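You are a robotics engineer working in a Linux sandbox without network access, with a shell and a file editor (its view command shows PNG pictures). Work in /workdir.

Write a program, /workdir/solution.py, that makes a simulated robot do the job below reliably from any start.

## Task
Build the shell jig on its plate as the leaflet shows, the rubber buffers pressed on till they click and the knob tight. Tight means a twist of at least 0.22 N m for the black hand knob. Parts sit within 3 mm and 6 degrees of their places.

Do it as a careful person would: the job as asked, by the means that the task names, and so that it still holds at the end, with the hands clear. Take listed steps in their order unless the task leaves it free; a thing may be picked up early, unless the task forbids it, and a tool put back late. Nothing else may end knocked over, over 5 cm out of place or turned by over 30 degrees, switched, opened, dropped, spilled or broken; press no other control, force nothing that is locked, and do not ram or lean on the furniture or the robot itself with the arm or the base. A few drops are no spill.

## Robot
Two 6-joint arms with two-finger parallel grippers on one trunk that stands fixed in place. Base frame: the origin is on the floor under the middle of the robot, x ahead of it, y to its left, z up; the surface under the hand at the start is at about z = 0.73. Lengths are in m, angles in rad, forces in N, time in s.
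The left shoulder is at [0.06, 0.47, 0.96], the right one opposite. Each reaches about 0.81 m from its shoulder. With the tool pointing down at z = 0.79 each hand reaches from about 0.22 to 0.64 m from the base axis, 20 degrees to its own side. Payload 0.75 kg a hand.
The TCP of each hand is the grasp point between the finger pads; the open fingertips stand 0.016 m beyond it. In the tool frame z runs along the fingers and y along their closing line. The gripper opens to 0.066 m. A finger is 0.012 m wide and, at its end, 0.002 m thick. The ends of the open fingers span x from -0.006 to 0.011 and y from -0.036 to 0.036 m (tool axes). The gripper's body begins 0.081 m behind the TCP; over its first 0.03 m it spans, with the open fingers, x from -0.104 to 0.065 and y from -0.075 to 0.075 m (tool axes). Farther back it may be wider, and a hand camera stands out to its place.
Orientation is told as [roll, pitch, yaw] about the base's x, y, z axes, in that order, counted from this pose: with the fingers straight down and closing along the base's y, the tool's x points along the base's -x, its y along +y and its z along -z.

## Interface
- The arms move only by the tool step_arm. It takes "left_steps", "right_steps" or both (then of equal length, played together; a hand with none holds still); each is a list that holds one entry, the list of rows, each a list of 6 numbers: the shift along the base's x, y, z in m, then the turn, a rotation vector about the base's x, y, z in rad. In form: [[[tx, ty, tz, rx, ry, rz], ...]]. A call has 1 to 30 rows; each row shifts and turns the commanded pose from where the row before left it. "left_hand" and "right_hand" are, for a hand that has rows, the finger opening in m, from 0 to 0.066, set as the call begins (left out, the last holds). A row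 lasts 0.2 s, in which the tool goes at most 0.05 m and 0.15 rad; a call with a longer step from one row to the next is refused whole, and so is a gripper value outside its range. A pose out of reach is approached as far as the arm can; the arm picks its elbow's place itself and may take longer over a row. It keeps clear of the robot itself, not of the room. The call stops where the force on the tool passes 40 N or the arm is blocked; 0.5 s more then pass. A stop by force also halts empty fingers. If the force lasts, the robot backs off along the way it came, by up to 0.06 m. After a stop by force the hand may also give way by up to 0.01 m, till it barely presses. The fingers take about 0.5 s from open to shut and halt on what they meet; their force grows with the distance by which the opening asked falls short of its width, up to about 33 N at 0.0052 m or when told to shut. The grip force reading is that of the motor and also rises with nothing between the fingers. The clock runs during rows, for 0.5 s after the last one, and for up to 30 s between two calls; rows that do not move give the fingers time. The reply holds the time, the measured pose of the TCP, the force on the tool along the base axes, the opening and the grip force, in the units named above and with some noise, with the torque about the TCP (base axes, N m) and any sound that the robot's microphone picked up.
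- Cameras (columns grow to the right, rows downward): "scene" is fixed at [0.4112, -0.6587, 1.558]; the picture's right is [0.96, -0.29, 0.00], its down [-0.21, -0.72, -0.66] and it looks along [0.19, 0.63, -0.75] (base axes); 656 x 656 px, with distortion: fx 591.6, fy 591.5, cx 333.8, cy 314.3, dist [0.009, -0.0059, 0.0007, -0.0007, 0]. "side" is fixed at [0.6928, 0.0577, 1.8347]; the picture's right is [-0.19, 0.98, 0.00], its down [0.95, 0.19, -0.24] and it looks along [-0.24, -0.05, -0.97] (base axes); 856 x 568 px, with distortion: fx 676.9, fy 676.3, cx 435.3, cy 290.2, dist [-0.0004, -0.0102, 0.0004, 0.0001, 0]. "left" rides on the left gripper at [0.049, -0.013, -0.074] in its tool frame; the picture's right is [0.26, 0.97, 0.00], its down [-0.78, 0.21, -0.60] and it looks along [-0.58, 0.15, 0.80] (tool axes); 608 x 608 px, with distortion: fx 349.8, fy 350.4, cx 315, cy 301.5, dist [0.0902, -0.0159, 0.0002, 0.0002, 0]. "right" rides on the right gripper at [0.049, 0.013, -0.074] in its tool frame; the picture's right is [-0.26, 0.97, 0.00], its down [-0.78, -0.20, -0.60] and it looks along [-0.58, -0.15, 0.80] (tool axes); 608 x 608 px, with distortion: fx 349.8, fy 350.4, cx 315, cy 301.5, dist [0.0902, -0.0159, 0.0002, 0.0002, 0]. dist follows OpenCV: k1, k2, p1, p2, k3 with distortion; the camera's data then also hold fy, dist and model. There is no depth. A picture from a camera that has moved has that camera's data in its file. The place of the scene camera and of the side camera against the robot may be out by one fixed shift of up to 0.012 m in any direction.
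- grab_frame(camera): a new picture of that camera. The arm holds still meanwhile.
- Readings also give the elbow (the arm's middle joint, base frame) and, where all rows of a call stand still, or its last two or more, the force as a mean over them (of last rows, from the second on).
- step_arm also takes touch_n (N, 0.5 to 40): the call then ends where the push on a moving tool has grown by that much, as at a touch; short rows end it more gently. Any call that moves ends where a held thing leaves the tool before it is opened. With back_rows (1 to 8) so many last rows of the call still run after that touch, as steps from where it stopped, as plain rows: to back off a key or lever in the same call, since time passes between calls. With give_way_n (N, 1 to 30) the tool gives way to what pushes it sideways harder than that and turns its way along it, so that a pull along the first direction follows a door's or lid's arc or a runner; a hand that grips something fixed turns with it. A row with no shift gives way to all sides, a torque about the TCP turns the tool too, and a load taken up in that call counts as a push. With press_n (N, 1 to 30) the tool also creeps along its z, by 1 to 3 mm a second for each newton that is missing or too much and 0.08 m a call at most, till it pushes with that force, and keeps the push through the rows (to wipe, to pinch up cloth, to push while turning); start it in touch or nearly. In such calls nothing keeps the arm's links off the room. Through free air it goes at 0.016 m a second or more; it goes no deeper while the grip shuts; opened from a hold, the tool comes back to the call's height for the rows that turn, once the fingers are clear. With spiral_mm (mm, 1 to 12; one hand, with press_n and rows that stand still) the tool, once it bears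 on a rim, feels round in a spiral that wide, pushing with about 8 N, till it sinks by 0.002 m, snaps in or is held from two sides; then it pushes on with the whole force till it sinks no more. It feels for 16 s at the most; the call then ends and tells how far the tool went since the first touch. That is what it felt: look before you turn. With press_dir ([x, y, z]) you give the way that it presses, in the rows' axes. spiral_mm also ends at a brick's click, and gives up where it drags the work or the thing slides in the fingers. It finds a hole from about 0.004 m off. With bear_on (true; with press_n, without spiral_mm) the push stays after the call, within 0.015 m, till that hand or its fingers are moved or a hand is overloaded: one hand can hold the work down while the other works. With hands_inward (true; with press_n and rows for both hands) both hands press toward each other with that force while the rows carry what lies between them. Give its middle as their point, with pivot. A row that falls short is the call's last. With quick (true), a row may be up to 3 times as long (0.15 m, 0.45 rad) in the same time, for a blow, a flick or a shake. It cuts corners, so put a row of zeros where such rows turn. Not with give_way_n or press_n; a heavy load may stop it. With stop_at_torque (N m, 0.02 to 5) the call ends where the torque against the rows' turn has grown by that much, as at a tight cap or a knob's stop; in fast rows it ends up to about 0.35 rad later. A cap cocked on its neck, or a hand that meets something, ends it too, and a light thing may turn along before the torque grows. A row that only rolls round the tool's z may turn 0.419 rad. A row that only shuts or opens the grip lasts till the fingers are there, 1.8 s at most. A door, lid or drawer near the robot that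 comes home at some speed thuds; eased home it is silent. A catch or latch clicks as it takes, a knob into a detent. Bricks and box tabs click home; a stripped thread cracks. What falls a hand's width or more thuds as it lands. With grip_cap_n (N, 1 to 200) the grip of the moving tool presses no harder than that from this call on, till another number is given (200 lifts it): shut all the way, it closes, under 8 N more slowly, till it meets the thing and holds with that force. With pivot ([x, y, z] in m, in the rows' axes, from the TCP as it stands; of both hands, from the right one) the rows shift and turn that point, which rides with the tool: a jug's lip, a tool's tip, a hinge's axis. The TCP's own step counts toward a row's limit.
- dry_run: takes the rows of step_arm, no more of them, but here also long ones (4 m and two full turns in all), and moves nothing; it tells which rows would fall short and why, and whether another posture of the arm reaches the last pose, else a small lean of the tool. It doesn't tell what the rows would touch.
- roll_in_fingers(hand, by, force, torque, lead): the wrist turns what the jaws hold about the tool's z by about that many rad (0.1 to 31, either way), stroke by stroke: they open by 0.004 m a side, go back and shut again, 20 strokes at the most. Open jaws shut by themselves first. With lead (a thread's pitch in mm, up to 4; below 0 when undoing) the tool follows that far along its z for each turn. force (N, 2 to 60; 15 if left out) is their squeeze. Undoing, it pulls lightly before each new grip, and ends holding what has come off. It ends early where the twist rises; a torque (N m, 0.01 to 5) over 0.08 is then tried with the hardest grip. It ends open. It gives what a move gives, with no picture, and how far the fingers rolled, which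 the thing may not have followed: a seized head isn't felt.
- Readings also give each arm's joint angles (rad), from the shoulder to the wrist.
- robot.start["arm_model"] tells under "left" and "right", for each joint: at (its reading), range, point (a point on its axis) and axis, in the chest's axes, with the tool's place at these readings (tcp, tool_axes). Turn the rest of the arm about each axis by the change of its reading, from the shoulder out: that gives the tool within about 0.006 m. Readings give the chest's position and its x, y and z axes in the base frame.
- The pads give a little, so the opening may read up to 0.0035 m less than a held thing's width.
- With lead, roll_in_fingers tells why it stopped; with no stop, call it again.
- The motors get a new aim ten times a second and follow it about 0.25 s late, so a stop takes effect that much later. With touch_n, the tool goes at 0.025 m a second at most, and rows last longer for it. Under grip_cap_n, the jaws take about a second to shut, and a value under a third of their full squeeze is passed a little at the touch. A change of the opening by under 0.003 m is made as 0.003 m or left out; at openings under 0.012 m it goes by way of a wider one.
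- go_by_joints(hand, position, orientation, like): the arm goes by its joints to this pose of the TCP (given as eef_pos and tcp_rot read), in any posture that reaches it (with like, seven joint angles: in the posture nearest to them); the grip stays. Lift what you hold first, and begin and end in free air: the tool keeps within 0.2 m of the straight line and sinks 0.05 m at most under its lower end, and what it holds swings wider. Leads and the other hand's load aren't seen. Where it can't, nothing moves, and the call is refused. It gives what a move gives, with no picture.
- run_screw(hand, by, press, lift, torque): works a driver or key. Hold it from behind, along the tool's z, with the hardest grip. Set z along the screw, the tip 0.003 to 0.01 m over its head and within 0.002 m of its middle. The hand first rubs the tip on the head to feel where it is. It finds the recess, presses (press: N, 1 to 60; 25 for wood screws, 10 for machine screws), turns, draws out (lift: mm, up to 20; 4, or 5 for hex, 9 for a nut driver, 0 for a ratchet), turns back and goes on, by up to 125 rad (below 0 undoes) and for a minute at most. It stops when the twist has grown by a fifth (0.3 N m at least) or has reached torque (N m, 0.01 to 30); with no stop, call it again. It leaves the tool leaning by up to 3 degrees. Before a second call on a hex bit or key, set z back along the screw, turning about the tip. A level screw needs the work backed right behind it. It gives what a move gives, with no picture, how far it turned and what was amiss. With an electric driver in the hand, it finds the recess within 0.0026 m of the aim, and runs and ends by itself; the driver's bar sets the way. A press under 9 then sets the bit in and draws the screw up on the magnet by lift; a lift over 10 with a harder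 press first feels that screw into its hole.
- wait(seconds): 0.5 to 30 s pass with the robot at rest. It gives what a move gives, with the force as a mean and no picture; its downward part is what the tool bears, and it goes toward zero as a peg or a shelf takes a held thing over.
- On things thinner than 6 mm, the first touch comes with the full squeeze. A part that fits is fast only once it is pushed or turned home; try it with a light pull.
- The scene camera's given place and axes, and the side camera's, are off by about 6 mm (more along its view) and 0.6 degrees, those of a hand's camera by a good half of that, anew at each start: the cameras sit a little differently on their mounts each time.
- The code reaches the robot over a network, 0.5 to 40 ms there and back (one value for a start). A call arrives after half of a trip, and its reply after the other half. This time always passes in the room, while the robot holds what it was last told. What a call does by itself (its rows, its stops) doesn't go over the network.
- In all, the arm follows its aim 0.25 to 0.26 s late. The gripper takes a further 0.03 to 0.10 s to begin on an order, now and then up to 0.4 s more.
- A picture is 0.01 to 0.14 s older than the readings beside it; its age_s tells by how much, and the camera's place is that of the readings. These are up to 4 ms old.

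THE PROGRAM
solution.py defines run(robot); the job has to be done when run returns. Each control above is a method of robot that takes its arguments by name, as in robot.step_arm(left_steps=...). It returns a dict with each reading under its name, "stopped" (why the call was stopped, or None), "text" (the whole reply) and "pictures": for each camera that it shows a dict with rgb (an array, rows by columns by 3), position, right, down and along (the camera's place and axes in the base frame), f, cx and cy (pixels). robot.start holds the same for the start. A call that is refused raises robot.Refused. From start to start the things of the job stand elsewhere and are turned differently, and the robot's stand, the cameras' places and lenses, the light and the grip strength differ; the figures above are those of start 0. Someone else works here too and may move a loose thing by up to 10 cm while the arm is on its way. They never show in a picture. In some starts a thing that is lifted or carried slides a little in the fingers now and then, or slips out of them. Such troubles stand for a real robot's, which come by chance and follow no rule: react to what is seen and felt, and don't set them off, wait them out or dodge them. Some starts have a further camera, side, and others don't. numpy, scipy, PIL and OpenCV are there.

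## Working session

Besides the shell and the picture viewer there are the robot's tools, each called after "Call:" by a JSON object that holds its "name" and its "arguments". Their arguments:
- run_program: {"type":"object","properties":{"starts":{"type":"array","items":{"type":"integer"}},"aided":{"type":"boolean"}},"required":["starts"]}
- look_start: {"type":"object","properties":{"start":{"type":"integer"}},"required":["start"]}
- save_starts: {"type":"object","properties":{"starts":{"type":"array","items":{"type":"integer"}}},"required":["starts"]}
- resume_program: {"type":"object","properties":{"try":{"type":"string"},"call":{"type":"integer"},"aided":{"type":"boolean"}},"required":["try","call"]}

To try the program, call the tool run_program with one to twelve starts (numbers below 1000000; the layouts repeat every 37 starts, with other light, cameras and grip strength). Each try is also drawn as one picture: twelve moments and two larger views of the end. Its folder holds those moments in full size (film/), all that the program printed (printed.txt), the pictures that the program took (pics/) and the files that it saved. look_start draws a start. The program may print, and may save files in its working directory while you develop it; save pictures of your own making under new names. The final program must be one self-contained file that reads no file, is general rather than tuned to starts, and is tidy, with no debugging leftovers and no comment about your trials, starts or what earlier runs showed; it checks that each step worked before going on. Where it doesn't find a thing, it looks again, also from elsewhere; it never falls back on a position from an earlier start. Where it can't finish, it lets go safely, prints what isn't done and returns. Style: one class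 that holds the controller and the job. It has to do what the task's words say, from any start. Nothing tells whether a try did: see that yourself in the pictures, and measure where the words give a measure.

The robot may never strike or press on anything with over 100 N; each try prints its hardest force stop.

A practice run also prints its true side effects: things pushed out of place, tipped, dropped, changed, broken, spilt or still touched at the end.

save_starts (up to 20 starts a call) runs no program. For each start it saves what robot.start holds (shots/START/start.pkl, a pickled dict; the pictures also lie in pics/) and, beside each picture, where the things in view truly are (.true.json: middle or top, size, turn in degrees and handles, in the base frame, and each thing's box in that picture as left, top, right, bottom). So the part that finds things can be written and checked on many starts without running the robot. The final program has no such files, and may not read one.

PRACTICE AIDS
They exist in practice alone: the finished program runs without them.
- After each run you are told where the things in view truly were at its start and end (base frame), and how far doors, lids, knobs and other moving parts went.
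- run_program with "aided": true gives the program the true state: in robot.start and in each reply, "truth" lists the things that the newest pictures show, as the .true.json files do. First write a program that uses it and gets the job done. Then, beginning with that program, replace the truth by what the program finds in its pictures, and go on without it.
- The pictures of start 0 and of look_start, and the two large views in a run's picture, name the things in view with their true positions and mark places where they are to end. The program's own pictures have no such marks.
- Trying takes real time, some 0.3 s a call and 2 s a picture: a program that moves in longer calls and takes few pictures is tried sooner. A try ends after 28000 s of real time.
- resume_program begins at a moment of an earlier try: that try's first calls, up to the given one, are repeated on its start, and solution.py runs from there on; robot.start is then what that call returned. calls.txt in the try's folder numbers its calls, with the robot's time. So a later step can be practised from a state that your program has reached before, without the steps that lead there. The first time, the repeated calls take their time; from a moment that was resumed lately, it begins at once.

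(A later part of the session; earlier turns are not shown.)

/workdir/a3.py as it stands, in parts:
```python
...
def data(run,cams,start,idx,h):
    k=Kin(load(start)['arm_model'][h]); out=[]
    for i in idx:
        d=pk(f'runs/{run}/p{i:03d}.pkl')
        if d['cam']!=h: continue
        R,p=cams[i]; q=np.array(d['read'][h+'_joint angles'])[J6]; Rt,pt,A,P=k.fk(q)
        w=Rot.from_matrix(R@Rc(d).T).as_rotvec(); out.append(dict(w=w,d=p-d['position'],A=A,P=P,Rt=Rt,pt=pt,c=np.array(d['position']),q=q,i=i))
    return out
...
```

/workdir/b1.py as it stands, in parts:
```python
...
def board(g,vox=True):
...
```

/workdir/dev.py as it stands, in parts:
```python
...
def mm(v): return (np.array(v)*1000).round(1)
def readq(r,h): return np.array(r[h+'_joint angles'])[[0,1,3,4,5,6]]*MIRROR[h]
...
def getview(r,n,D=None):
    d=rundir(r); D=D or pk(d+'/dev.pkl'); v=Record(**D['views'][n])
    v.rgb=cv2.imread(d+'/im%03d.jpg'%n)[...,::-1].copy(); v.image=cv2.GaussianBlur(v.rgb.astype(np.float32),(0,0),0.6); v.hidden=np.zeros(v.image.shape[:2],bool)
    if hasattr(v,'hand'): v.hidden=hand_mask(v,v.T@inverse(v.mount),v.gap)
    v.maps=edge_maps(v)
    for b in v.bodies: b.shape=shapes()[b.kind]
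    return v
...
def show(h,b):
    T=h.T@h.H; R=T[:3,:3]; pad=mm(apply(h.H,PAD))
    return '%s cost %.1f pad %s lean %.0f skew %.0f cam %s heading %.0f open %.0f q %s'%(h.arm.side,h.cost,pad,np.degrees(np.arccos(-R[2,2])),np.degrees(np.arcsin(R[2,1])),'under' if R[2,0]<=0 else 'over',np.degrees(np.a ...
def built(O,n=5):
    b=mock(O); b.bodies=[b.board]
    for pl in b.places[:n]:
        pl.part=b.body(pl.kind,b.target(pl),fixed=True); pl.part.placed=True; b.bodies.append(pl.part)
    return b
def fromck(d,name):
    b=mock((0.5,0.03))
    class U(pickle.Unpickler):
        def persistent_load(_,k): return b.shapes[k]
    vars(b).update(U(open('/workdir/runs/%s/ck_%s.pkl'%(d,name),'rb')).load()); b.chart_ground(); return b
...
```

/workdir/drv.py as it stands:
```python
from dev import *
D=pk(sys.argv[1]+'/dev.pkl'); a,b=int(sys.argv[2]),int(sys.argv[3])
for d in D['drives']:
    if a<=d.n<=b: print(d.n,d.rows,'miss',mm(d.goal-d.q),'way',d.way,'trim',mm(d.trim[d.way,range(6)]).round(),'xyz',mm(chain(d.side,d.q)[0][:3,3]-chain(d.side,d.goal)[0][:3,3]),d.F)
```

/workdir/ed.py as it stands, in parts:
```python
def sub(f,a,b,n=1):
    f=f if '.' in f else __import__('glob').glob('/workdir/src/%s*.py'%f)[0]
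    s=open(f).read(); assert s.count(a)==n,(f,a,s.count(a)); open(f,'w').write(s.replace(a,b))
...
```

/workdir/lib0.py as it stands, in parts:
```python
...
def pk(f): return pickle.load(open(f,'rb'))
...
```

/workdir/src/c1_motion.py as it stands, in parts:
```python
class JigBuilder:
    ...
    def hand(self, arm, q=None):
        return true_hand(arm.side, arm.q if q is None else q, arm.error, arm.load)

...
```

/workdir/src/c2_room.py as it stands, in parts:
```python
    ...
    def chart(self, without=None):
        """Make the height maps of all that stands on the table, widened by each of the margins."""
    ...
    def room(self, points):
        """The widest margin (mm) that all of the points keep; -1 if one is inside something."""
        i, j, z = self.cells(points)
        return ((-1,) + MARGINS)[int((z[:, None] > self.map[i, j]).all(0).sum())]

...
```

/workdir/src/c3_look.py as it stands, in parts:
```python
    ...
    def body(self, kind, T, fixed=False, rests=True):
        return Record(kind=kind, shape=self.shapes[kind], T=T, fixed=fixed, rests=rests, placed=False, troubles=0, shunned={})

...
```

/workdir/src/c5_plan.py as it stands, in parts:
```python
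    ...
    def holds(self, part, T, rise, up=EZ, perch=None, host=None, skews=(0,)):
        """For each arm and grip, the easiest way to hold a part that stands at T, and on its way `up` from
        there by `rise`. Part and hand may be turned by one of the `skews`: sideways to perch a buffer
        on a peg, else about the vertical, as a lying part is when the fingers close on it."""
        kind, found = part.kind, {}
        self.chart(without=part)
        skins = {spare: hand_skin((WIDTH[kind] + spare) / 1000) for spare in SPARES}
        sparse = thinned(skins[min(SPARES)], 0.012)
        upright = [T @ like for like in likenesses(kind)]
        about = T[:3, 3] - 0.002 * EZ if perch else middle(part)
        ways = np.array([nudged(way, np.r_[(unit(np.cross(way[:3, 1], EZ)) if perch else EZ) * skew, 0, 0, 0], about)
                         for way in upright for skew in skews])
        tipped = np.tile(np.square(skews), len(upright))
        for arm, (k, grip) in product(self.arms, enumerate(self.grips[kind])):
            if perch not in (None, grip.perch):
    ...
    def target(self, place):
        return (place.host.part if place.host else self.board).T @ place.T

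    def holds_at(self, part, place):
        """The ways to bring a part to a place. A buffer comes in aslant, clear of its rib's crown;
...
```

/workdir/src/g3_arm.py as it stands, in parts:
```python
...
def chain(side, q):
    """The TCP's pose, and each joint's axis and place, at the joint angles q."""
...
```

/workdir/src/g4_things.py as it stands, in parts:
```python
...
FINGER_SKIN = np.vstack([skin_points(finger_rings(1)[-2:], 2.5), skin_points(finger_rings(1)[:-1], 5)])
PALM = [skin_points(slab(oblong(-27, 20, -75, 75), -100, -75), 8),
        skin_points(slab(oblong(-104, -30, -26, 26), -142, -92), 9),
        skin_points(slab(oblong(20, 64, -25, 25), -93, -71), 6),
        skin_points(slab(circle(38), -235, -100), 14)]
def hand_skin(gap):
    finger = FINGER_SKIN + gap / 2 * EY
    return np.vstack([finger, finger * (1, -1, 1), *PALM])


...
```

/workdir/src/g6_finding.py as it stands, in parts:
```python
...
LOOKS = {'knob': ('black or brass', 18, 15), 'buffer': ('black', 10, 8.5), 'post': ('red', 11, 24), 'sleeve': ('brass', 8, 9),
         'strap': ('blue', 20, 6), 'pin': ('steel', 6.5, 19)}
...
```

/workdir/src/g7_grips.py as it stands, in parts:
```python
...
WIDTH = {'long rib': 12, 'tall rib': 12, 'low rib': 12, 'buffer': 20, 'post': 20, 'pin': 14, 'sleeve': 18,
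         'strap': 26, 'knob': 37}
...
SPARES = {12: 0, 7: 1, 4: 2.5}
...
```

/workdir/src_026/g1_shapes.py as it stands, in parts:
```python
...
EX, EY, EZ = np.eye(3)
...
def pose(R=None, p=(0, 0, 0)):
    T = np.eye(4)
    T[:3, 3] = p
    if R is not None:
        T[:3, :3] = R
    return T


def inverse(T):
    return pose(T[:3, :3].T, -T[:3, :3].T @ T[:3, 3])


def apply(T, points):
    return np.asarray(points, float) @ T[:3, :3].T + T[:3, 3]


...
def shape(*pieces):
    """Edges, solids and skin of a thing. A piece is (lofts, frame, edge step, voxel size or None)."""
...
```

View /workdir/v/a.png

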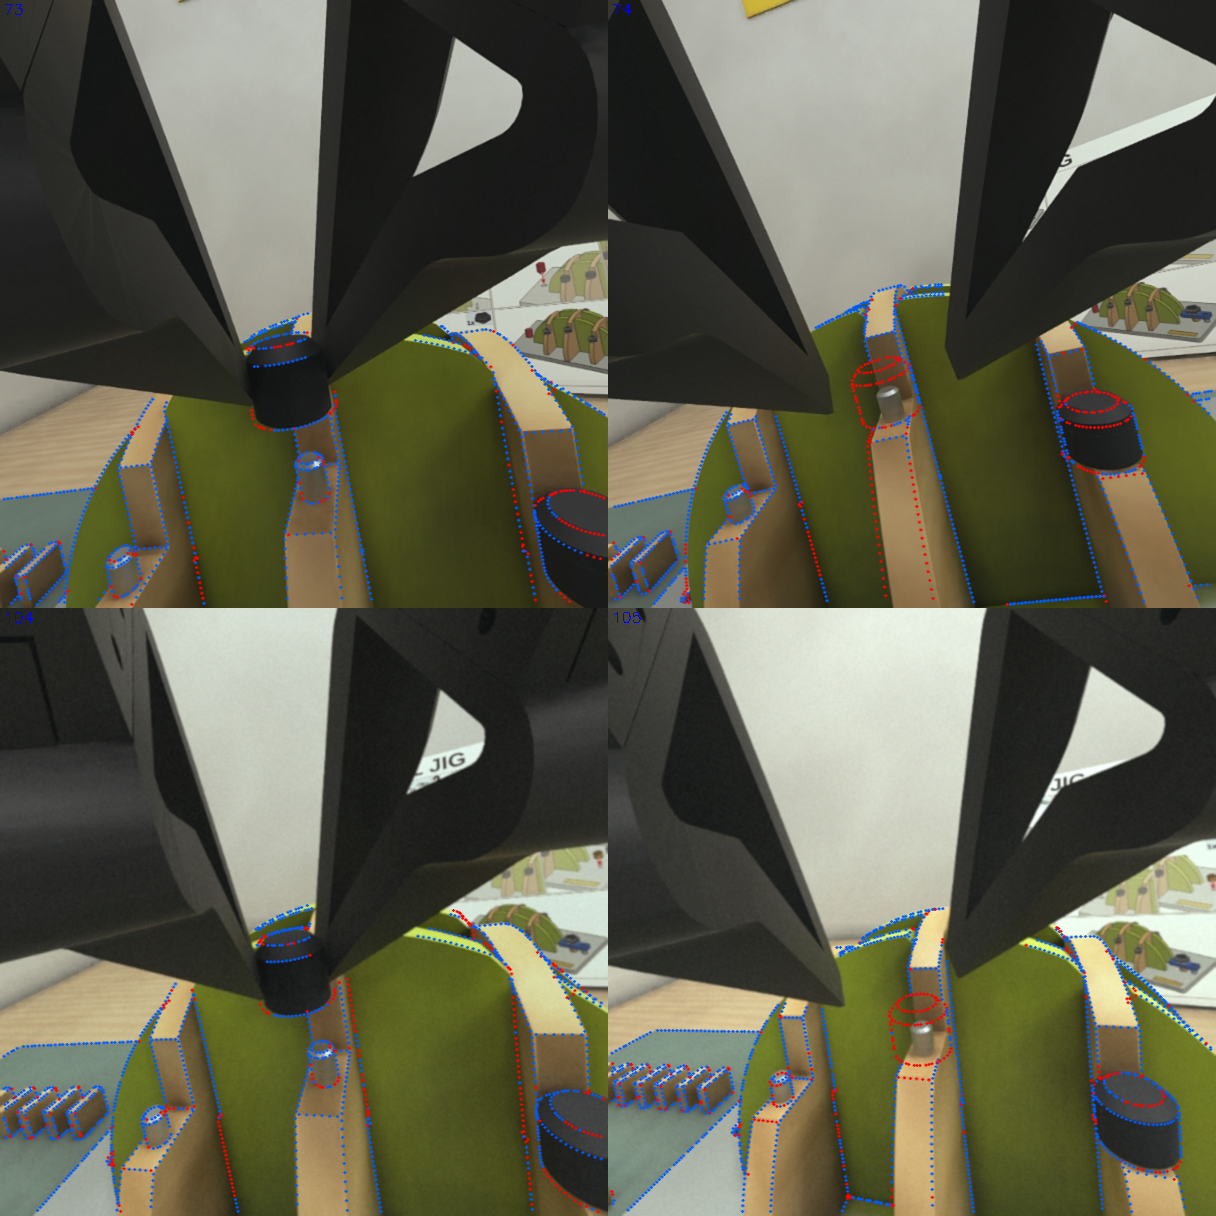

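```bash
cd /workdir && sed -n 110,146p src/g4_things.py; cat > t.py <<'E'
from dev import *
for r,n,calls in (('029_start159',73,(377,378,379,380)),('029_start162',104,(544,545,546,547))):
    D=pk('runs/'+r+'/dev.pkl'); v=getview('runs/'+r,n,D); b=fromck(r,'p8')
    arm=b.right
    b.bodies=[x for x in v.bodies if x.kind not in LOOKS or x.placed]; b.board=b.bodies[0]; b.chart()
    rib=[x for x in b.bodies if x.kind=='tall rib'][0]
    tree=cKDTree(apply(rib.T,rib.shape.skin))
    # hand from readings with offset from view
    T0=chain('right',v.q)[0]; 
    for c in calls:
        rr=D['log'][c-1][2]; q=readq(rr,'right'); T,axes,places=chain('right',q); q=q+np.linalg.pinv(np.cross(axes,T[:3,3]-places).T)@(rr['right_eef_pos']-T[:3,3])
        H=b.hand(arm,q)@inverse(b.hand(arm,v.q))@v.hand
        sk=hand_skin(v.gap+0.002); P=apply(H,sk); d,k=tree.query(P); i=d.argmin()
        print(r,c,'room',b.room(P),'dist',mm(d[i]),'hand pt',mm(sk[i]),'rib pt',mm(apply(inverse(b.board.T),tree.data[k[i]])),'buffer',mm(apply(inverse(b.board.T),(H@v.grip)[:3,3])),rr['right_contact_force'],rr['right_moment'],rr['right_finger_gap'])
E
python3 t.py
```

```text
    at_root = tips.point[:, 2] < (FINGER[1][0] + 0.5) / 1000
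    tips.one[at_root] = tips.two[at_root]
    return tips


def skin_points(rings, step):
    """Points all over a surface through rings."""
    levels = [a + (b - a) * t for a, b in zip(rings, rings[1:])
              for t in np.linspace(0, 1, 2 + int(abs(b[0, 2] - a[0, 2]) / step))]
    return thinned(np.vstack([loft_edges([level], step)[0] for level in levels]), step) / 1000


FINGER_SKIN = np.vstack([skin_points(finger_rings(1)[-2:], 2.5), skin_points(finger_rings(1)[:-1], 5)])
PALM = [skin_points(slab(oblong(-27, 20, -75, 75), -100, -75), 8),
        skin_points(slab(oblong(-104, -30, -26, 26), -142, -92), 9),
        skin_points(slab(oblong(20, 64, -25, 25), -93, -71), 6),
        skin_points(slab(circle(38), -235, -100), 14)]


def hand_skin(gap):
    finger = FINGER_SKIN + gap / 2 * EY
    return np.vstack([finger, finger * (1, -1, 1), *PALM])


def hand_mask(view, hand, gap, whole=False):
    """Which pixels of a view the fingers of a hand fill, or the whole hand."""
    pieces = [loft_edges(piece, 2)[0] / 1000 + sign * gap / 2 * EY
              for sign in (-1, 1) for piece in zip(finger_rings(sign), finger_rings(sign)[1:])]
    mask = np.zeros(view.hidden.shape, np.uint8)
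    for points in pieces + PALM * whole:
        local = apply(inverse(view.T) @ hand, points)
        pixels = project(view, apply(hand, points[local[:, 2] > 0.4 * np.linalg.norm(local, axis=1)]))
        if len(pixels) > 2:
            cv2.fillConvexPoly(mask, cv2.convexHull(np.round(pixels).astype(np.int32)), 1)
    return cv2.dilate(mask, np.ones((7, 7), np.uint8)) > 0


029_start159 377 room 1 dist 1.1 hand pt [ -2.3 -10.5  17. ] rib pt [-42.6  -5.4 135.8] buffer [-57.8   0.2 126.5] [-1.1, 0.8, 4.4] [-0.13, 0.11, -0.27] 0.0191
029_start159 378 room 0 dist 1.2 hand pt [ -2.3 -10.5  17. ] rib pt [-42.6  -3.4 135.8] buffer [-57.4   1.9 125.6] [-8.1, -3.6, 14.8] [-0.31, -0.01, -0.51] 0.0191
029_start159 379 room 0 dist 0.8 hand pt [ -2.3 -10.5  17. ] rib pt [-42.6  -3.4 135.8] buffer [-57.1   2.4 125.7] [-10.1, -9.9, 13.7] [-0.28, 0.02, -0.55] 0.0191
029_start159 380 room 2 dist 3.2 hand pt [ -2.3 -10.5  17. ] rib pt [-42.6  -6.4 129.2] buffer [-59.5   0.7 120.3] [-3.2, -5.2, 3.6] [0.14, -0.07, 0.26] 0.0191
029_start162 544 room 1 dist 2.7 hand pt [ -2.3 -10.1  17. ] rib pt [-43.1  -6.2 131.1] buffer [-57.7   0.1 123.9] [-1.2, -0.1, 3.5] [-0.18, 0.25, -0.16] 0.0183
029_start162 545 room 0 dist 1.4 hand pt [ -2.3 -10.1  17. ] rib pt [-42.6  -1.7 127. ] buffer [-56.2   3.7 119.4] [-0.6, 4.1, 8.5] [-0.24, 0.21, -0.21] 0.0186
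029_start162 546 room 0 dist 1.6 hand pt [ -2.3 -10.1  17. ] rib pt [-42.7  -1.1 127.6] buffer [-56.3   4.6 119.4] [-7.1, -9.4, 9.1] [-0.34, 0.24, -0.2] 0.0186
029_start162 547 room 0 dist 1.8 hand pt [ -2.3 -10.1  17. ] rib pt [-42.7   0.1 127.6] buffer [-56.6   5.  119.5] [-0.4, -1.2, 8.1] [-0.19, 0.14, -0.14] 0.0186
```

```bash
cd /workdir && cat > t.py <<'E'
from dev import *
for r,a,b in (('029_start159',369,387),('029_start162',541,554)):
    D=pk('runs/'+r+'/dev.pkl')
    print(r,[(c,D['log'][c-1][2].get('right_finger_gap'),D['log'][c-1][2].get('right_gripper_force')) for c in range(a,b)])
E
python3 t.py; sed -n 159,300p runs/029_start150/log.txt | grep -v "look " | cut -c1-200
```

```text
029_start159 [(369, 0.0173, 26.3), (370, 0.0173, 26.6), (371, 0.0173, 26.2), (372, None, None), (373, 0.0187, 25.2), (374, 0.0191, 25.8), (375, 0.0191, 26.4), (376, 0.0191, 25.5), (377, 0.0191, 25.8), (378, 0.0191, 25.6), (379, 0.0191, 26.3), (380, 0.0191, 26.4), (381, 0.0191, 26.1), (382, 0.0191, 25.7), (383, 0.0191, 26.4), (384, 0.0191, 26.2), (385, 0.0191, 25.6), (386, 0.0169, 26.4)]
029_start162 [(541, 0.0164, 32.6), (542, 0.0164, 32.6), (543, None, None), (544, 0.0183, 33.8), (545, 0.0186, 33.0), (546, 0.0186, 32.6), (547, 0.0186, 32.7), (548, 0.0186, 32.5), (549, 0.0186, 33.1), (550, 0.0186, 33.5), (551, 0.0186, 33.1), (552, 0.0188, 32.4), (553, 0.0176, 32.7)]
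[175 954s] === PLACE 5 buffer
[179 973s] examine True buffer [-142.6 -9.1 8.4] tilt 0 rests True TRUE [-142.0 -9.0 8.0] tilt 0
[179 993s] PLAN 12s buffer [-142.6 -9.1 8.4] tilt 0 
     take left cost 3.9 pad [1.3 0.0 14.7] rel 28 lean 28 skew -0 cam under open 32 q [-1.11  0.74  1.57  0.72  0.76 -1.82] 
     put  left cost 13.0 pad [1.3 0.0 14.7] rel 28 lean 28 skew -2 cam under open 32 q [-0.78  1.06  0.58  0.19  1.   -0.48] perch at [55.9 -62.0 92.3] tilt 2
[182 1007s]   follow True [0.1 -0.6 -0.8 0.2 0.2 -0.2] buffer [-142.3 -8.9 8.2] tilt 0 TRUE [-142.0 -9.0 8.0] tilt 0
[183 1009s]   arrive 1 to [1.6 -4.4 -5.5 0.8 1.2 -0.4]
[184 1010s]   arrive 1 to [-3.1 0.6 4.4 -0.4 0.1 -0.2]
[186 1015s] picked buffer gap 0.0167
[189 1029s]   held 0.58 grip [0.7 -12.1 -0.0 -0.8 0.1 0.8] buffer [63.1 -58.7 119.5] tilt 2 TRUE [62.0 -58.0 119.0] tilt 3
[189 1029s]   peg moved [0.3 0.1 0.1]
[193 1044s]   arrive 4 to [0.8 0.5 -0.7 0.5 0.9 -0.2]
[196 1057s]     push 1.25 moved [-6.8 2.9 1.8 0.3 -0.1 -0.3] F [2.9, -2.5, 7.9] gap 0.0163
[197 1061s]     push 2.5 moved [-6.1 0.4 2.9 0.0 0.5 -0.1] F [12.9, -13.2, 11.9] gap 0.0163
[197 1061s]   lower to 0.0 False calls 3 off [-36.6 -20.4 5.1 2.9 -1.8 2.7]
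[199 1066s]     push 3.0 moved [-2.8 -2.1 -8.3 -0.4 -0.1 0.0] F [12.8, -13.3, 12.6] gap 0.0163
[200 1070s]     push 6 moved [-1.4 -0.2 -6.8 -0.1 -0.0 -0.1] F [15.4, -14.3, 19.8] gap 0.0163
[200 1070s]   lower to 0.0 False calls 3 off [-46.8 -29.4 -4.7 2.9 -2.9 2.5]
[202 1076s]   held 0.56 grip [-2.7 98.5 1.7 -0.9 0.4 1.5] buffer [63.1 -64.5 119.6] tilt 5 TRUE [61.0 -64.0 120.0] tilt 12
[202 1077s]   peg moved [0.1 -0.2 0.1]
[203 1080s]   arrive 1 to [0.3 1.3 -1.4 -0.1 0.2 -0.5]
[206 1088s]     push 1.25 moved [-6.3 -3.2 -0.6 1.0 -0.7 -1.4] F [13.3, -14.2, 9.4] gap 0.0163
[206 1088s]   lower to 0.0 True calls 2 off [23.4 59.7 -2.4 2.7 -2.8 1.7]
[211 1096s]   follow False [0.0 0.0 0.0 0.0 0.0 0.0] buffer [56.3 -62.2 97.0] tilt 1 TRUE [60.0 -64.0 100.0] tilt 39
[216 1110s]   follow True [125.4 210.6 28.2 4.5 2.2 0.6] buffer [62.6 -61.0 97.3] tilt 14 TRUE [60.0 -64.0 100.0] tilt 39
[216 1110s] !!! TROUBLE the buffer is not in its place ['fill', 'fill', 'sits', 'sits']
[218 1111s] recovered
[218 1111s] === PLACE 5 buffer
[218 1111s] seek ['buffer']
[257 1283s] sought; missing ['buffer']
      buffer [-137.1 -176.0 8.5] tilt 0 0.69
      buffer [-172.8 -137.3 8.5] tilt 0 0.70
      buffer [4.0 -291.6 8.5] tilt 0 0.70
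      buffer [-67.8 -248.4 8.5] tilt 0 0.70
      buffer [61.9 -308.5 8.4] tilt 0 0.61
[259 1307s] examine True buffer [-67.4 -248.3 8.4] tilt 0 rests True TRUE [-68.0 -248.0 8.0] tilt 0
[259 1321s] PLAN 11s buffer [-67.4 -248.3 8.4] tilt 0 
     take right cost 2.1 pad [0.0 0.0 10.0] rel 27 lean 27 skew 0 cam under open 32 q [ 0.82  0.75  1.54 -0.55  0.91  1.84] 
     put  right cost 1.8 pad [0.0 0.0 10.0] rel 27 lean 27 skew 0 cam under open 32 q [ 1.01  0.91  1.19  0.07  0.56 -0.03] at [-140.0 -10.0 0.0] tilt 0
[262 1354s]   follow True [-0.4 -0.4 0.2 -0.4 -0.3 -0.2] buffer [-67.8 -248.6 8.2] tilt 0 TRUE [-68.0 -248.0 8.0] tilt 0
[263 1357s]   arrive 1 to [-1.9 -2.0 4.0 0.5 -0.1 0.1]
[264 1359s]   arrive 1 to [-0.9 0.5 -4.8 0.3 -0.1 1.0]
[266 1365s] picked buffer gap 0.0163
[269 1390s]   held 0.67 grip [-1.7 -8.6 0.7 -0.6 -0.2 -0.0] buffer [-140.2 -11.4 28.1] tilt 0 TRUE [-140.0 -11.0 28.0] tilt 0
[270 1395s]   arrive 1 to [-1.2 1.3 1.4 0.6 -0.6 0.1]
[272 1399s]     push 1.0 moved [2.1 -1.3 -0.1 0.3 0.4 -0.3] F [-0.3, -1.4, 7.4] gap 0.0163
[273 1404s]     push 2 moved [0.1 -0.1 -0.1 0.1 0.0 -0.1] F [3.3, 5.6, 10.8] gap 0.0163
[273 1404s]   lower to -1.0 True calls 3 off [2.5 -0.9 1.6 1.5 1.1 0.9]
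[277 1414s]   follow True [0.5 -0.3 -0.4 -0.6 -0.4 -0.1] buffer [-138.9 -8.9 8.4] tilt 0 TRUE [-139.0 -9.0 8.0] tilt 0
[277 1417s] PLAN 4s buffer [-138.9 -8.9 8.4] tilt 0 
     take left cost 3.9 pad [1.3 0.0 14.7] rel 28 lean 28 skew 0 cam under open 32 q [-1.1   0.74  1.55  0.71  0.77 -1.82] 
     put  left cost 11.2 pad [1.3 0.0 14.7] rel 28 lean 28 skew -2 cam under open 32 q [-0.78  1.07  0.56  0.19  1.01 -0.47] perch at [56.3 -62.0 92.5] tilt 2
[281 1439s]   follow True [0.1 -0.6 0.4 0.1 -0.0 -0.2] buffer [-138.8 -9.0 8.2] tilt 0 TRUE [-139.0 -9.0 8.0] tilt 0
[283 1444s]   arrive 2 to [0.7 1.1 1.6 0.4 -0.1 0.8]
[284 1446s]   arrive 1 to [4.9 3.0 2.7 -0.1 0.2 0.1]
[286 1455s] picked buffer gap 0.0163
[289 1470s]   held 0.46 grip [0.4 -8.3 0.1 -0.4 0.1 0.9] buffer [63.4 -61.7 123.0] tilt 2 TRUE [63.0 -61.0 123.0] tilt 2
[289 1470s]   peg moved [-0.1 -0.0 -0.1]
   SOUND 295 heard: thud
[302 1550s] !!! TROUBLE the left hand does not come to its place ['fill', 'fill', 'bring', 'insert', 'perch', 'enter', 'arrive', 'arrive']
   SOUND 304 heard: thud
[307 1563s] recovered
[307 1563s] === PLACE 5 buffer
[307 1563s] seek ['buffer']
[346 1742s] sought; missing ['buffer']
      buffer [148.8 -108.4 1.0] tilt 52 0.66
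      buffer [-136.6 -176.2 8.5] tilt 0 0.69
      buffer [-172.9 -137.5 8.5] tilt 0 0.70
      buffer [4.0 -291.6 8.5] tilt 0 0.70
      buffer [61.9 -308.5 8.4] tilt 0 0.61
[351 1762s] examine True buffer [145.9 -114.0 4.7] tilt 43 rests False TRUE [151.0 -105.0 -2.0] tilt 90
[351 1765s] !!! TROUBLE there is no way to get at the buffer ['fill', 'fill', 'bring', 'carry', 'next_move', 'next_move']
[353 1770s] recovered
[353 1770s] === PLACE 5 buffer
[355 1777s] examine True buffer [4.1 -291.7 8.4] tilt 0 rests True TRUE [4.0 -291.0 8.0] tilt 0
[355 1803s] PLAN 21s buffer [4.1 -291.7 8.4] tilt 0 
     take right cost 7.6 pad [1.3 -0.7 14.7] rel 30 lean 30 skew 12 cam under open 32 q [ 0.32  0.73  1.57  0.81  0.66 -1.15] 
     put  right cost 13.4 pad [1.3 -0.7 14.7] rel 30 lean 38 skew 27 cam under open 32 q [0.73 1.   0.75 0.   0.74 0.89] perch at [56.2 -62.6 92.4] tilt 15
[358 1823s]   follow True [0.5 -0.1 1.5 1.1 0.7 -0.2] buffer [5.2 -291.0 8.3] tilt 0 TRUE [4.0 -291.0 8.0] tilt 0
[359 1825s]   arrive 1 to [1.3 0.3 -3.2 0.6 -0.1 -0.8]
[360 1827s]   arrive 1 to [1.0 -2.5 7.7 0.5 -0.2 -0.1]
[362 1834s] picked buffer gap 0.0194
[365 1847s]   held 0.62 grip [-111.2 -24.2 0.6 0.0 0.1 -2.2] buffer [58.7 -64.0 121.9] tilt 20 TRUE [60.0 -63.0 120.0] tilt 20
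[365 1847s]   peg moved [-0.1 0.1 -0.2]
[366 1851s]   arrive 1 to [-2.6 -2.2 -3.1 0.2 0.3 2.2]
[368 1860s]   lower to 0.0 True calls 1 off [110.8 -56.1 37.1 0.5 1.1 1.3]
[373 1870s]   follow True [0.2 0.2 0.0 -0.1 0.3 -0.1] buffer [56.0 -61.8 96.7] tilt 0 TRUE [55.0 -61.0 97.0] tilt 0
[373 1870s]   sits True [0.3 1.9 8.6]
[376 1876s]   follow True [0.6 -0.4 0.0 0.1 -0.1 -0.0] buffer [56.1 -61.9 96.7] tilt 1 TRUE [55.0 -61.0 97.0] tilt 0
[379 1884s]   arrive 2 to [0.6 -1.7 3.1 -0.4 0.1 -0.2]
[381 1894s]     push 3 moved [-2.8 -4.7 3.5 0.2 -0.3 -0.5] F [10.5, 8.8, 11.5] gap 0.0
   SOUND 382 heard: snap
[382 1898s]     push 7 moved [-9.3 -4.2 4.0 -0.3 -0.2 -1.4] F [-13.8, -8.8, 18.5] gap 0.0
[385 1904s] CHECKPOINT p5
[385 1904s] === PLACE 6 buffer
```

```bash
cd /workdir && cat > near.py <<'E'
# near.py run view ck calls...: closest approach of the hand to the jig at those calls
from dev import *
r,n,ck=sys.argv[1],int(sys.argv[2]),sys.argv[3]; calls=eval(sys.argv[4])
D=pk('runs/'+r+'/dev.pkl'); v=getview('runs/'+r,n,D); b=fromck(r,ck); s=v.cam
arm=getattr(b,s)
b.bodies=[x for x in v.bodies if x.kind not in LOOKS or x.placed]; b.board=b.bodies[0]; b.chart()
tree=cKDTree(np.vstack([apply(x.T,x.shape.skin) for x in b.bodies]))
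for c in calls:
    rr=D['log'][c-1][2]
    if s+'_eef_pos' not in rr: continue
    q=readq(rr,s); T,axes,places=chain(s,q); q=q+np.linalg.pinv(np.cross(axes,T[:3,3]-places).T)@(rr[s+'_eef_pos']-T[:3,3])
    H=b.hand(arm,q)@inverse(b.hand(arm,v.q))@v.hand
    sk=hand_skin(rr[s+'_finger_gap']); P=apply(H,sk); d,k=tree.query(P); i=d.argmin()
    print(c,'room',b.room(P),'dist',mm(d[i]),'hand pt',mm(sk[i]),'jig pt',mm(apply(inverse(b.board.T),tree.data[k[i]])),'part',mm(apply(inverse(b.board.T),(H@v.grip)[:3,3])),rr[s+'_contact_force'],rr[s+'_finger_gap'])
E
grep -n "look left im" runs/029_start150/log.txt | sed -n 20,30p | cut -c1-80; python3 near.py 029_start162 40 p4 "range(172,180)"; python3 drv.py runs/029_start162 172 179 | cut -c1-200;  python3 drv.py runs/029_start150 190 206 | cut -c1-200
```

```text
98:[114 643s] look left im 31 score 0.68 corr [-2.0 0.8 1.1 0.8 0.6 1.0]
103:[119 675s] look left im 32 score 0.68 corr [-0.2 0.8 -0.7 -0.1 0.3 0.8]
109:[128 715s] look left im 33 score 0.66 corr [-0.4 0.1 -0.6 0.0 -0.2 0.7]
117:[131 749s] look left im 34 score 0.64 corr [-4.1 2.2 -4.1 0.3 -1.6 0.7]
122:[138 777s] look left im 35 score 0.72 corr [-1.7 2.4 -2.0 -0.3 -0.2 1.1]
127:[143 793s] look left im 36 score 0.71 corr [-0.3 -0.2 -2.0 -0.6 -0.1 0.7]
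132:[150 825s] look left im 37 score 0.68 corr [0.8 0.5 -0.6 -0.6 -0.1 1.0]
140:[153 878s] look left im 38 score 0.64 corr [-0.1 1.8 -1.6 -1.6 0.8 -1.4]
145:[160 898s] look left im 39 score 0.68 corr [-0.6 2.1 0.0 0.4 0.4 -0.3]
150:[165 916s] look left im 40 score 0.72 corr [-0.1 1.5 -0.4 -0.4 0.1 -0.0]
155:[175 953s] look left im 41 score 0.69 corr [-0.6 1.9 -0.7 -0.3 -0.3 0.2]
172 room 5 dist 5.2 hand pt [  9.7 -13.1   7.1] jig pt [ 42.6 -68.  115.7] part [ 58.  -61.7 103.9] [23.7, -22.1, -2.8] 0.0167
173 room 1 dist 2.4 hand pt [ 10.2 -10.5   4.6] jig pt [ 42.6 -68.  115.7] part [ 56.1 -62.5 101. ] [24.3, -22.8, -2.4] 0.0167
174 room 1 dist 2.4 hand pt [ 10.2 -10.5   4.6] jig pt [ 43.3 -67.  115.2] part [ 57.  -61.8 100.1] [23.0, -22.7, -2.5] 0.0167
175 room 0 dist 1.3 hand pt [ 11.7 -11.2  -2.8] jig pt [ 38.7 -67.  118.6] part [ 57.4 -62.8  96.5] [21.7, -21.8, -0.4] 0.0167
176 room 0 dist 1.0 hand pt [ 11.7 -11.2  -2.8] jig pt [ 39.5 -68.  118.1] part [ 58.1 -64.3  96.1] [12.5, -12.2, 9.1] 0.0167
177 room 0 dist 1.1 hand pt [ 11.7 -11.2  -2.8] jig pt [ 39.5 -68.  118.1] part [ 58.2 -64.3  96.1] [12.8, -12.9, 9.6] 0.0167
178 room 0 dist 1.1 hand pt [ 11.7 -11.2  -2.8] jig pt [ 39.5 -68.  118.1] part [ 58.2 -64.1  96.1] [-6.6, 5.8, 9.9] 0.0167
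179 room 12 dist 15.6 hand pt [  9.2 -12.2   9.6] jig pt [ 42.6 -68.  115.7] part [ 61.7 -63.2 115.1] [-15.9, 14.4, -2.0] 0.0167
172 7 miss [ -1.   11.6 -15.9  -1.3  11.6  -2.5] way [-1 -1  1  1 -1 -1] trim [0. 0. 0. 0. 0. 0.] xyz [0.6 0.4 2.8] [23.7, -22.1, -2.8]
173 8 miss [ 1.1 -0.8  2.5  1.7 -3.9 -2.4] way [-1 -1  1  1 -1 -1] trim [-1.  5. -4. -0.  4. -3.] xyz [-0.9 -0.5  0. ] [24.3, -22.8, -2.4]
174 9 miss [-0.3 -4.9  7.7  1.5 -5.5 -4.6] way [-1 -1  1  1 -1 -1] trim [-0.  4. -3.  1.  1. -4.] xyz [ 0.   0.1 -0.9] [23.0, -22.7, -2.5]
175 7 miss [-2.6  2.  11.4  4.6 -2.1 -4.6] way [-1 -1  1  1 -1 -1] trim [-0.  2.  1.  1. -1. -6.] xyz [ 2.2 -0.6  5.5] [21.7, -21.8, -0.4]
176 2 miss [  0.7  15.7 -18.9  -1.9  18.7   3.5] way [ 0  1  1  1 -1 -1] trim [ 0.  0.  1.  1. -1. -6.] xyz [ 0.4 -1.2  5.2] [12.5, -12.2, 9.1]
179 4 miss [ -2.2   5.1 -11.9   6.3   4.6  -9.5] way [ 1  1 -1 -1  1  1] trim [0. 0. 0. 0. 0. 0.] xyz [-0.4  1.  -1. ] [-15.9, 14.4, -2.0]
190 7 miss [-1.1  5.9  0.1 -1.6 -1.7  0.8] way [-1 -1  1  1 -1 -1] trim [0. 0. 0. 0. 0. 0.] xyz [0.9 0.6 4. ] [-2.3, 2.6, -4.8]
191 8 miss [ 0.5 -2.7  1.7  1.4  3.3  2.1] way [-1 -1  1  1 -1 -1] trim [-1.  4. -1. -2. -0.  2.] xyz [ 0.  -0.9 -0.9] [17.7, -16.3, -2.6]
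192 9 miss [ 1.8 -0.9 -1.1  1.1  0.6 -4.7] way [-1 -1  1  1 -1 -1] trim [-0.  3. -0. -1.  2.  3.] xyz [-1.1 -0.9 -1. ] [23.3, -23.7, -2.4]
193 9 miss [-1.7  0.7 -1.9  0.9  0.6 -2.6] way [-1 -1  1  1 -1 -1] trim [ 0.  3. -1. -1.  2.  1.] xyz [ 0.5  0.9 -0.2] [23.7, -24.7, -2.1]
194 7 miss [-2.7  2.2 10.3  1.7 -5.  -4.2] way [-1 -1  1  1 -1 -1] trim [-0.  3. -2. -0.  2.  0.] xyz [2.  0.3 5.1] [24.0, -22.5, -0.9]
195 2 miss [-0.7  5.9 -5.6  3.3 14.7  1.6] way [ 0  1  1  1 -1 -1] trim [ 0.  0. -2. -0.  2.  0.] xyz [ 1.2 -1.6  3.1] [15.1, -15.3, 8.2]
198 1 miss [ 1.5  6.9 -8.  -5.5  9.2  9.8] way [ 0  1  1  0 -1 -1] trim [ 0.  0. -2.  0.  2.  0.] xyz [ 0.2 -0.8  2.6] [14.8, -14.4, 8.5]
201 4 miss [ -0.9   5.7 -19.9   6.7  16.3  -4.5] way [ 1  1 -1 -1  1  1] trim [0. 0. 0. 0. 0. 0.] xyz [-0.8 -0.3 -2.6] [-19.3, 18.0, -1.8]
203 7 miss [-1.   1.7 -3.   3.   0.5 -3.8] way [-1 -1  1  1 -1 -1] trim [-0.  3. -2. -0.  2.  0.] xyz [-0.1  0.3 -0.1] [24.9, -24.7, -1.3]
204 7 miss [ 0.8  5.7  2.3 -4.8  2.8  4.2] way [-1 -1  1  1 -1 -1] trim [-1.  3. -3.  1.  3. -1.] xyz [ 1.2 -0.9  5.2] [2.4, -2.8, -3.8]
205 2 miss [-0.4 -0.4  9.5  1.2 -3.2 -2.5] way [ 0  1  1  1 -1 -1] trim [ 0.  0. -3.  1.  3. -1.] xyz [ 1.  -0.7  3.1] [3.7, -2.7, 4.5]
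```

```bash
cd /workdir && cat t_reach.py; cat ed.py; cat > p5.py <<'E'
from ed import *
sub('c5',"skins = {spare: hand_skin((WIDTH[kind] + spare) / 1000) for spare in SPARES}",
 "skins = {spare: hand_skin((WIDTH[kind] + spare) / 1000, (WIDTH[kind] - 3) / 1000) for spare in SPARES}")
sub('g4','''def hand_skin(gap):
    finger = FINGER_SKIN + gap / 2 * EY
    return np.vstack([finger, finger * (1, -1, 1), *PALM])''','''def hand_skin(*gaps):
    """Points all over the hand, with the fingers at each of the gaps."""
    finger = np.vstack([FINGER_SKIN + gap / 2 * EY for gap in gaps])
    return np.vstack([finger, finger * (1, -1, 1), *PALM])''')
E
cp -r src src_029; python3 p5.py
cat > t.py <<'E'
from dev import *
for O in eval(sys.argv[1]):
    b=built(O); print(O)
    for k in range(5,11):
        pl=b.places[k]; part=b.body('buffer',pose(p=(0.3,-0.3,0.742))); b.bodies.append(part)
        t=time.time(); H=b.holds_at(part,pl); L=sorted(H.values(),key=lambda h:h.cost)
        seen=set()
        for h in L:
            key=(h.arm.side,h.perch)
            if key in seen: continue
            seen.add(key); b.chart(without=part); T=h.T@h.H
            print('  ',k,show(h,b),'perch'*bool(h.perch),'room',b.room(apply(T,hand_skin(0.017))),b.room(apply(T,hand_skin(h.opening))))
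        if not L: print('  ',k,'NONE')
        part.T=b.target(pl); part.placed=True; pl.part=part
E
(python3 t.py "[(0.52,0.03),(0.52,0.08),(0.52,0.13),(0.47,0.03)]" > l1.txt &  python3 t.py "[(0.47,0.13),(0.42,0.03),(0.42,0.08),(0.42,0.13)]" > l2.txt; wait); cut -c1-170 l1.txt
```

```text
from dev import *
K={'stop post':'post','heel pin':'pin','brass sleeve':'sleeve','clamp strap':'strap','rubber buffer':'buffer','black hand knob':'knob'}
for s in range(37):
    t=truth(s); r=[x for x in t if x['name']=='tall cross rib'][0]['centre']; O=(round(r[0]+0.01,2),round(r[1]-0.259,2))
    b=built(O,5); P=[]
    for x in t:
        if x['name'] in K:
            k=K[x['name']]; R=turn(EZ*np.radians(x['yaw']))@turn(EX*np.radians(x['tilt'])); p=b.body(k,pose(R)); o=p.shape.outline
            p.T=pose(R,np.array(x['centre'])-R@((o.max(0)+o.min(0))/2)+0.0005*EZ); p.tilt=x['tilt']; b.bodies.append(p); P.append(p)
    for p in P:
        far=min(np.linalg.norm((middle(p)-sh)[:2]) for sh in SHOULDER.values())
        if far<0.64: continue
        if b.lies_in(BUILDING_SITE,p): keep=b.bodies; b.bodies=[x for x in keep if not getattr(x,'placed',0)]
        else: keep=b.bodies
        out=[]
        for dz in (0,-0.04):
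            for a in b.arms: a.error[1]=dz
            h=b.holds(p,p.T,0.04); out.append('%d/%.1f'%(len(h),min([x.cost for x in h.values()],default=99)))
        print(s,O,p.kind,loc(b,p),'tilt',p.tilt,'far %.3f'%far,out,'site' if keep is not b.bodies else '',flush=True); b.bodies=keep
def sub(f,a,b,n=1):
    f=f if '.' in f else __import__('glob').glob('/workdir/src/%s*.py'%f)[0]
    s=open(f).read(); assert s.count(a)==n,(f,a,s.count(a)); open(f,'w').write(s.replace(a,b))
def method(f,name,new):
    "replace (or append) a method/function"
    import re
    f=__import__('glob').glob('/workdir/src/%s*.py'%f)[0]; s=open(f).read(); ind='    ' if '/c' in f[12:] else ''
    m=re.search(r'^%sdef %s\(.*?(?=^%s[^\s]|\Z)'%(ind,name,ind),s,re.S|re.M)
    new=new.strip('\n')+'\n' if new.strip() else ''
    if m: s=s[:m.start()]+new+(re.search(r'\n*\Z',m.group(0)).group(0)[1:] if new else '')+s[m.end():]
    else: s=s.rstrip('\n')+('\n\n' if ind else '\n\n\n')+new+('' if ind else '\n\n')
    open(f,'w').write(s)
(0.52, 0.03)
   5 right cost 10.3 pad [ 1.3 -0.7 14.6] lean 32 skew 20 cam under heading -9 open 32 q [ 0.71  0.91  0.9  -0.08  0.78  0.83] perch room 3 3
   6 left cost 8.6 pad [ 1.2  0.  14.8] lean 35 skew -8 cam under heading 5 open 32 q [-0.8   0.95  0.75  0.4   0.96 -1.  ] perch room 2 2
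   6 right cost 13.9 pad [ 1.2 -0.8 14.9] lean 45 skew 26 cam under heading -4 open 32 q [0.76 0.94 0.86 0.02 0.56 0.64] perch room 2 3
   7 left cost 6.5 pad [ 1.4  0.  14.6] lean 23 skew -6 cam under heading 12 open 32 q [-0.7   0.93  0.79  0.26  1.1  -0.97] perch room 3 3
   8 right cost 2.3 pad [0.  0.  8.5] lean 24 skew 0 cam under heading 20 open 32 q [ 0.9   0.73  1.22 -0.29  0.85  0.7 ]  room 3 5
   8 left cost 3.0 pad [0.  0.  8.5] lean 36 skew 0 cam under heading -15 open 32 q [-1.02  0.87  1.04  0.58  0.84 -1.07]  room 3 5
   9 left cost 2.4 pad [0.  0.  8.5] lean 24 skew 0 cam under heading -20 open 32 q [-0.9   0.71  1.19  0.27  0.9  -0.69]  room 3 5
   9 right cost 3.0 pad [0.  0.  8.5] lean 36 skew 0 cam under heading 15 open 32 q [ 1.02  0.83  1.03 -0.56  0.88  1.03]  room 3 5
   10 left cost 2.1 pad [0.  0.  8.5] lean 21 skew 0 cam under heading -20 open 32 q [-0.81  0.61  1.44  0.23  0.78 -0.6 ]  room 3 5
   10 right cost 4.7 pad [ 0.  0. 10.] lean 54 skew 0 cam over heading -160 open 32 q [ 1.12  0.98  1.   -1.06  0.7  -1.68]  room 3 5
(0.52, 0.08)
   5 right cost 14.2 pad [ 1.3 -0.7 14.7] lean 36 skew 24 cam under heading -17 open 32 q [ 0.79  1.04  0.66 -0.18  0.83  1.06] perch room 3 3
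   6 left cost 5.3 pad [ 1.3  0.  14.8] lean 32 skew 0 cam under heading -0 open 32 q [-0.76  0.88  0.87  0.45  1.02 -0.93] perch room 3 3
   6 left cost 8.6 pad [ 0.  0. 13.] lean 24 skew 0 cam under heading -0 open 32 q [-0.73  0.98  0.64  0.3   1.21 -0.8 ]  room 2 2
   7 left cost 5.1 pad [ 1.4  0.  14.5] lean 18 skew -2 cam under heading 6 open 32 q [-0.62  0.85  0.92  0.2   1.11 -0.78] perch room 3 3
   7 left cost 7.0 pad [ 0.  0. 13.] lean 12 skew 0 cam under heading 5 open 32 q [-0.61  0.97  0.71  0.14  1.31 -0.72]  room 2 2
   8 left cost 2.4 pad [0.  0.  8.5] lean 24 skew 0 cam under heading -20 open 32 q [-0.92  0.77  1.15  0.29  0.89 -0.71]  room 3 5
   8 right cost 2.9 pad [0.  0.  8.5] lean 30 skew 0 cam under heading 15 open 32 q [ 0.99  0.86  1.01 -0.43  0.91  0.93]  room 3 5
   9 left cost 2.1 pad [0.  0.  8.5] lean 21 skew 0 cam under heading -20 open 32 q [-0.83  0.6   1.37  0.22  0.86 -0.6 ]  room 3 5
   9 right cost 4.0 pad [ 0.  0. 10.] lean 54 skew 0 cam over heading -160 open 32 q [ 1.11  0.89  1.08 -1.06  0.7  -1.68]  room 3 5
   10 left cost 1.9 pad [0.  0.  8.5] lean 15 skew 0 cam under heading -15 open 32 q [-0.73  0.55  1.51  0.15  0.85 -0.55]  room 3 5
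   10 right cost 8.6 pad [0.  0.  8.5] lean 54 skew 0 cam under heading 35 open 32 q [ 1.1   1.07  0.79 -0.82  0.54  1.04]  room 1 1
(0.52, 0.13)
   5 left cost 9.6 pad [ 1.4  0.  14.6] lean 24 skew 0 cam under heading -15 open 32 q [-0.72  0.97  0.72  0.2   1.08 -0.52] perch room 1 1
   5 right cost 23.1 pad [ 1.2 -0.8 14.9] lean 46 skew 30 cam under heading -20 open 32 q [ 0.85  1.14  0.54 -0.27  0.7   1.16] perch room 1 1
   6 left cost 3.2 pad [0.  0.  8.5] lean 18 skew 0 cam under heading -0 open 32 q [-0.64  0.88  0.83  0.2   1.18 -0.7 ]  room 3 3
   7 left cost 3.3 pad [0.  0.  8.5] lean 6 skew 0 cam under heading 5 open 32 q [-0.51  0.91  0.82  0.06  1.32 -0.61]  room 3 5
   8 left cost 2.1 pad [0.  0.  8.5] lean 21 skew 0 cam under heading -20 open 32 q [-0.84  0.66  1.34  0.23  0.83 -0.62]  room 3 5
   8 right cost 3.8 pad [ 0.  0. 10.] lean 48 skew 0 cam over heading -160 open 32 q [ 1.09  0.9   1.09 -0.91  0.69 -1.81]  room 3 5
   9 left cost 1.9 pad [0.  0.  8.5] lean 21 skew 0 cam under heading -20 open 32 q [-0.75  0.49  1.56  0.21  0.76 -0.53]  room 3 5
   9 right cost 6.7 pad [0.  0.  8.5] lean 54 skew 0 cam under heading 25 open 32 q [ 1.13  1.07  0.72 -0.87  0.74  1.17]  room 2 5
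   10 left cost 1.8 pad [0.  0.  8.5] lean 6 skew 0 cam under heading -5 open 32 q [-0.62  0.55  1.5   0.06  1.01 -0.57]  room 3 8
(0.47, 0.03)
   5 right cost 6.9 pad [ 1.4  0.  14.5] lean 21 skew 8 cam under heading -8 open 32 q [ 0.81  0.93  0.79 -0.21  1.1   0.99] perch room 3 3
   5 left cost 19.5 pad [ 1.4  0.  14.6] lean 30 skew -18 cam under heading -22 open 24 q [-0.76  1.05  0.61 -0.21  1.01 -0.23] perch room 1 1
   6 left cost 5.5 pad [ 1.3  0.  14.8] lean 32 skew 0 cam under heading -0 open 32 q [-0.89  0.89  0.84  0.48  1.08 -1.05] perch room 3 3
   6 left cost 8.8 pad [ 0.  0. 13.] lean 24 skew 0 cam under heading -0 open 32 q [-0.86  0.99  0.64  0.33  1.25 -0.92]  room 2 2
   6 right cost 10.0 pad [ 1.3  0.  14.8] lean 34 skew 12 cam under heading -2 open 32 q [ 0.89  0.95  0.74 -0.33  0.94  0.99] perch room 2 3
   7 left cost 4.9 pad [ 1.4  0.  14.5] lean 18 skew -2 cam under heading 6 open 32 q [-0.75  0.82  0.98  0.23  1.11 -0.92] perch room 3 3
   7 left cost 5.8 pad [ 0.  0. 13.] lean 12 skew 0 cam under heading 5 open 32 q [-0.73  0.92  0.8   0.16  1.28 -0.85]  room 2 2
   8 right cost 2.2 pad [0.  0.  8.5] lean 21 skew 0 cam under heading 20 open 32 q [ 0.97  0.65  1.35 -0.28  0.85  0.77]  room 3 5
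   8 left cost 2.7 pad [0.  0.  8.5] lean 24 skew 0 cam under heading -20 open 32 q [-1.04  0.83  1.04  0.32  0.97 -0.84]  room 3 5
   9 left cost 2.2 pad [0.  0.  8.5] lean 21 skew 0 cam under heading -20 open 32 q [-0.97  0.63  1.32  0.27  0.91 -0.75]  room 3 5
   9 right cost 2.7 pad [0.  0.  8.5] lean 24 skew 0 cam under heading 20 open 32 q [ 1.04  0.79  1.03 -0.31  1.01  0.82]  room 3 5
   10 left cost 2.0 pad [0.  0.  8.5] lean 15 skew 0 cam under heading -15 open 32 q [-0.88  0.56  1.5   0.2   0.88 -0.72]  room 3 5
   10 right cost 3.8 pad [ 0.  0. 10.] lean 48 skew 0 cam over heading -160 open 32 q [ 1.19  0.9   1.08 -0.93  0.76 -1.73]  room 3 5
```

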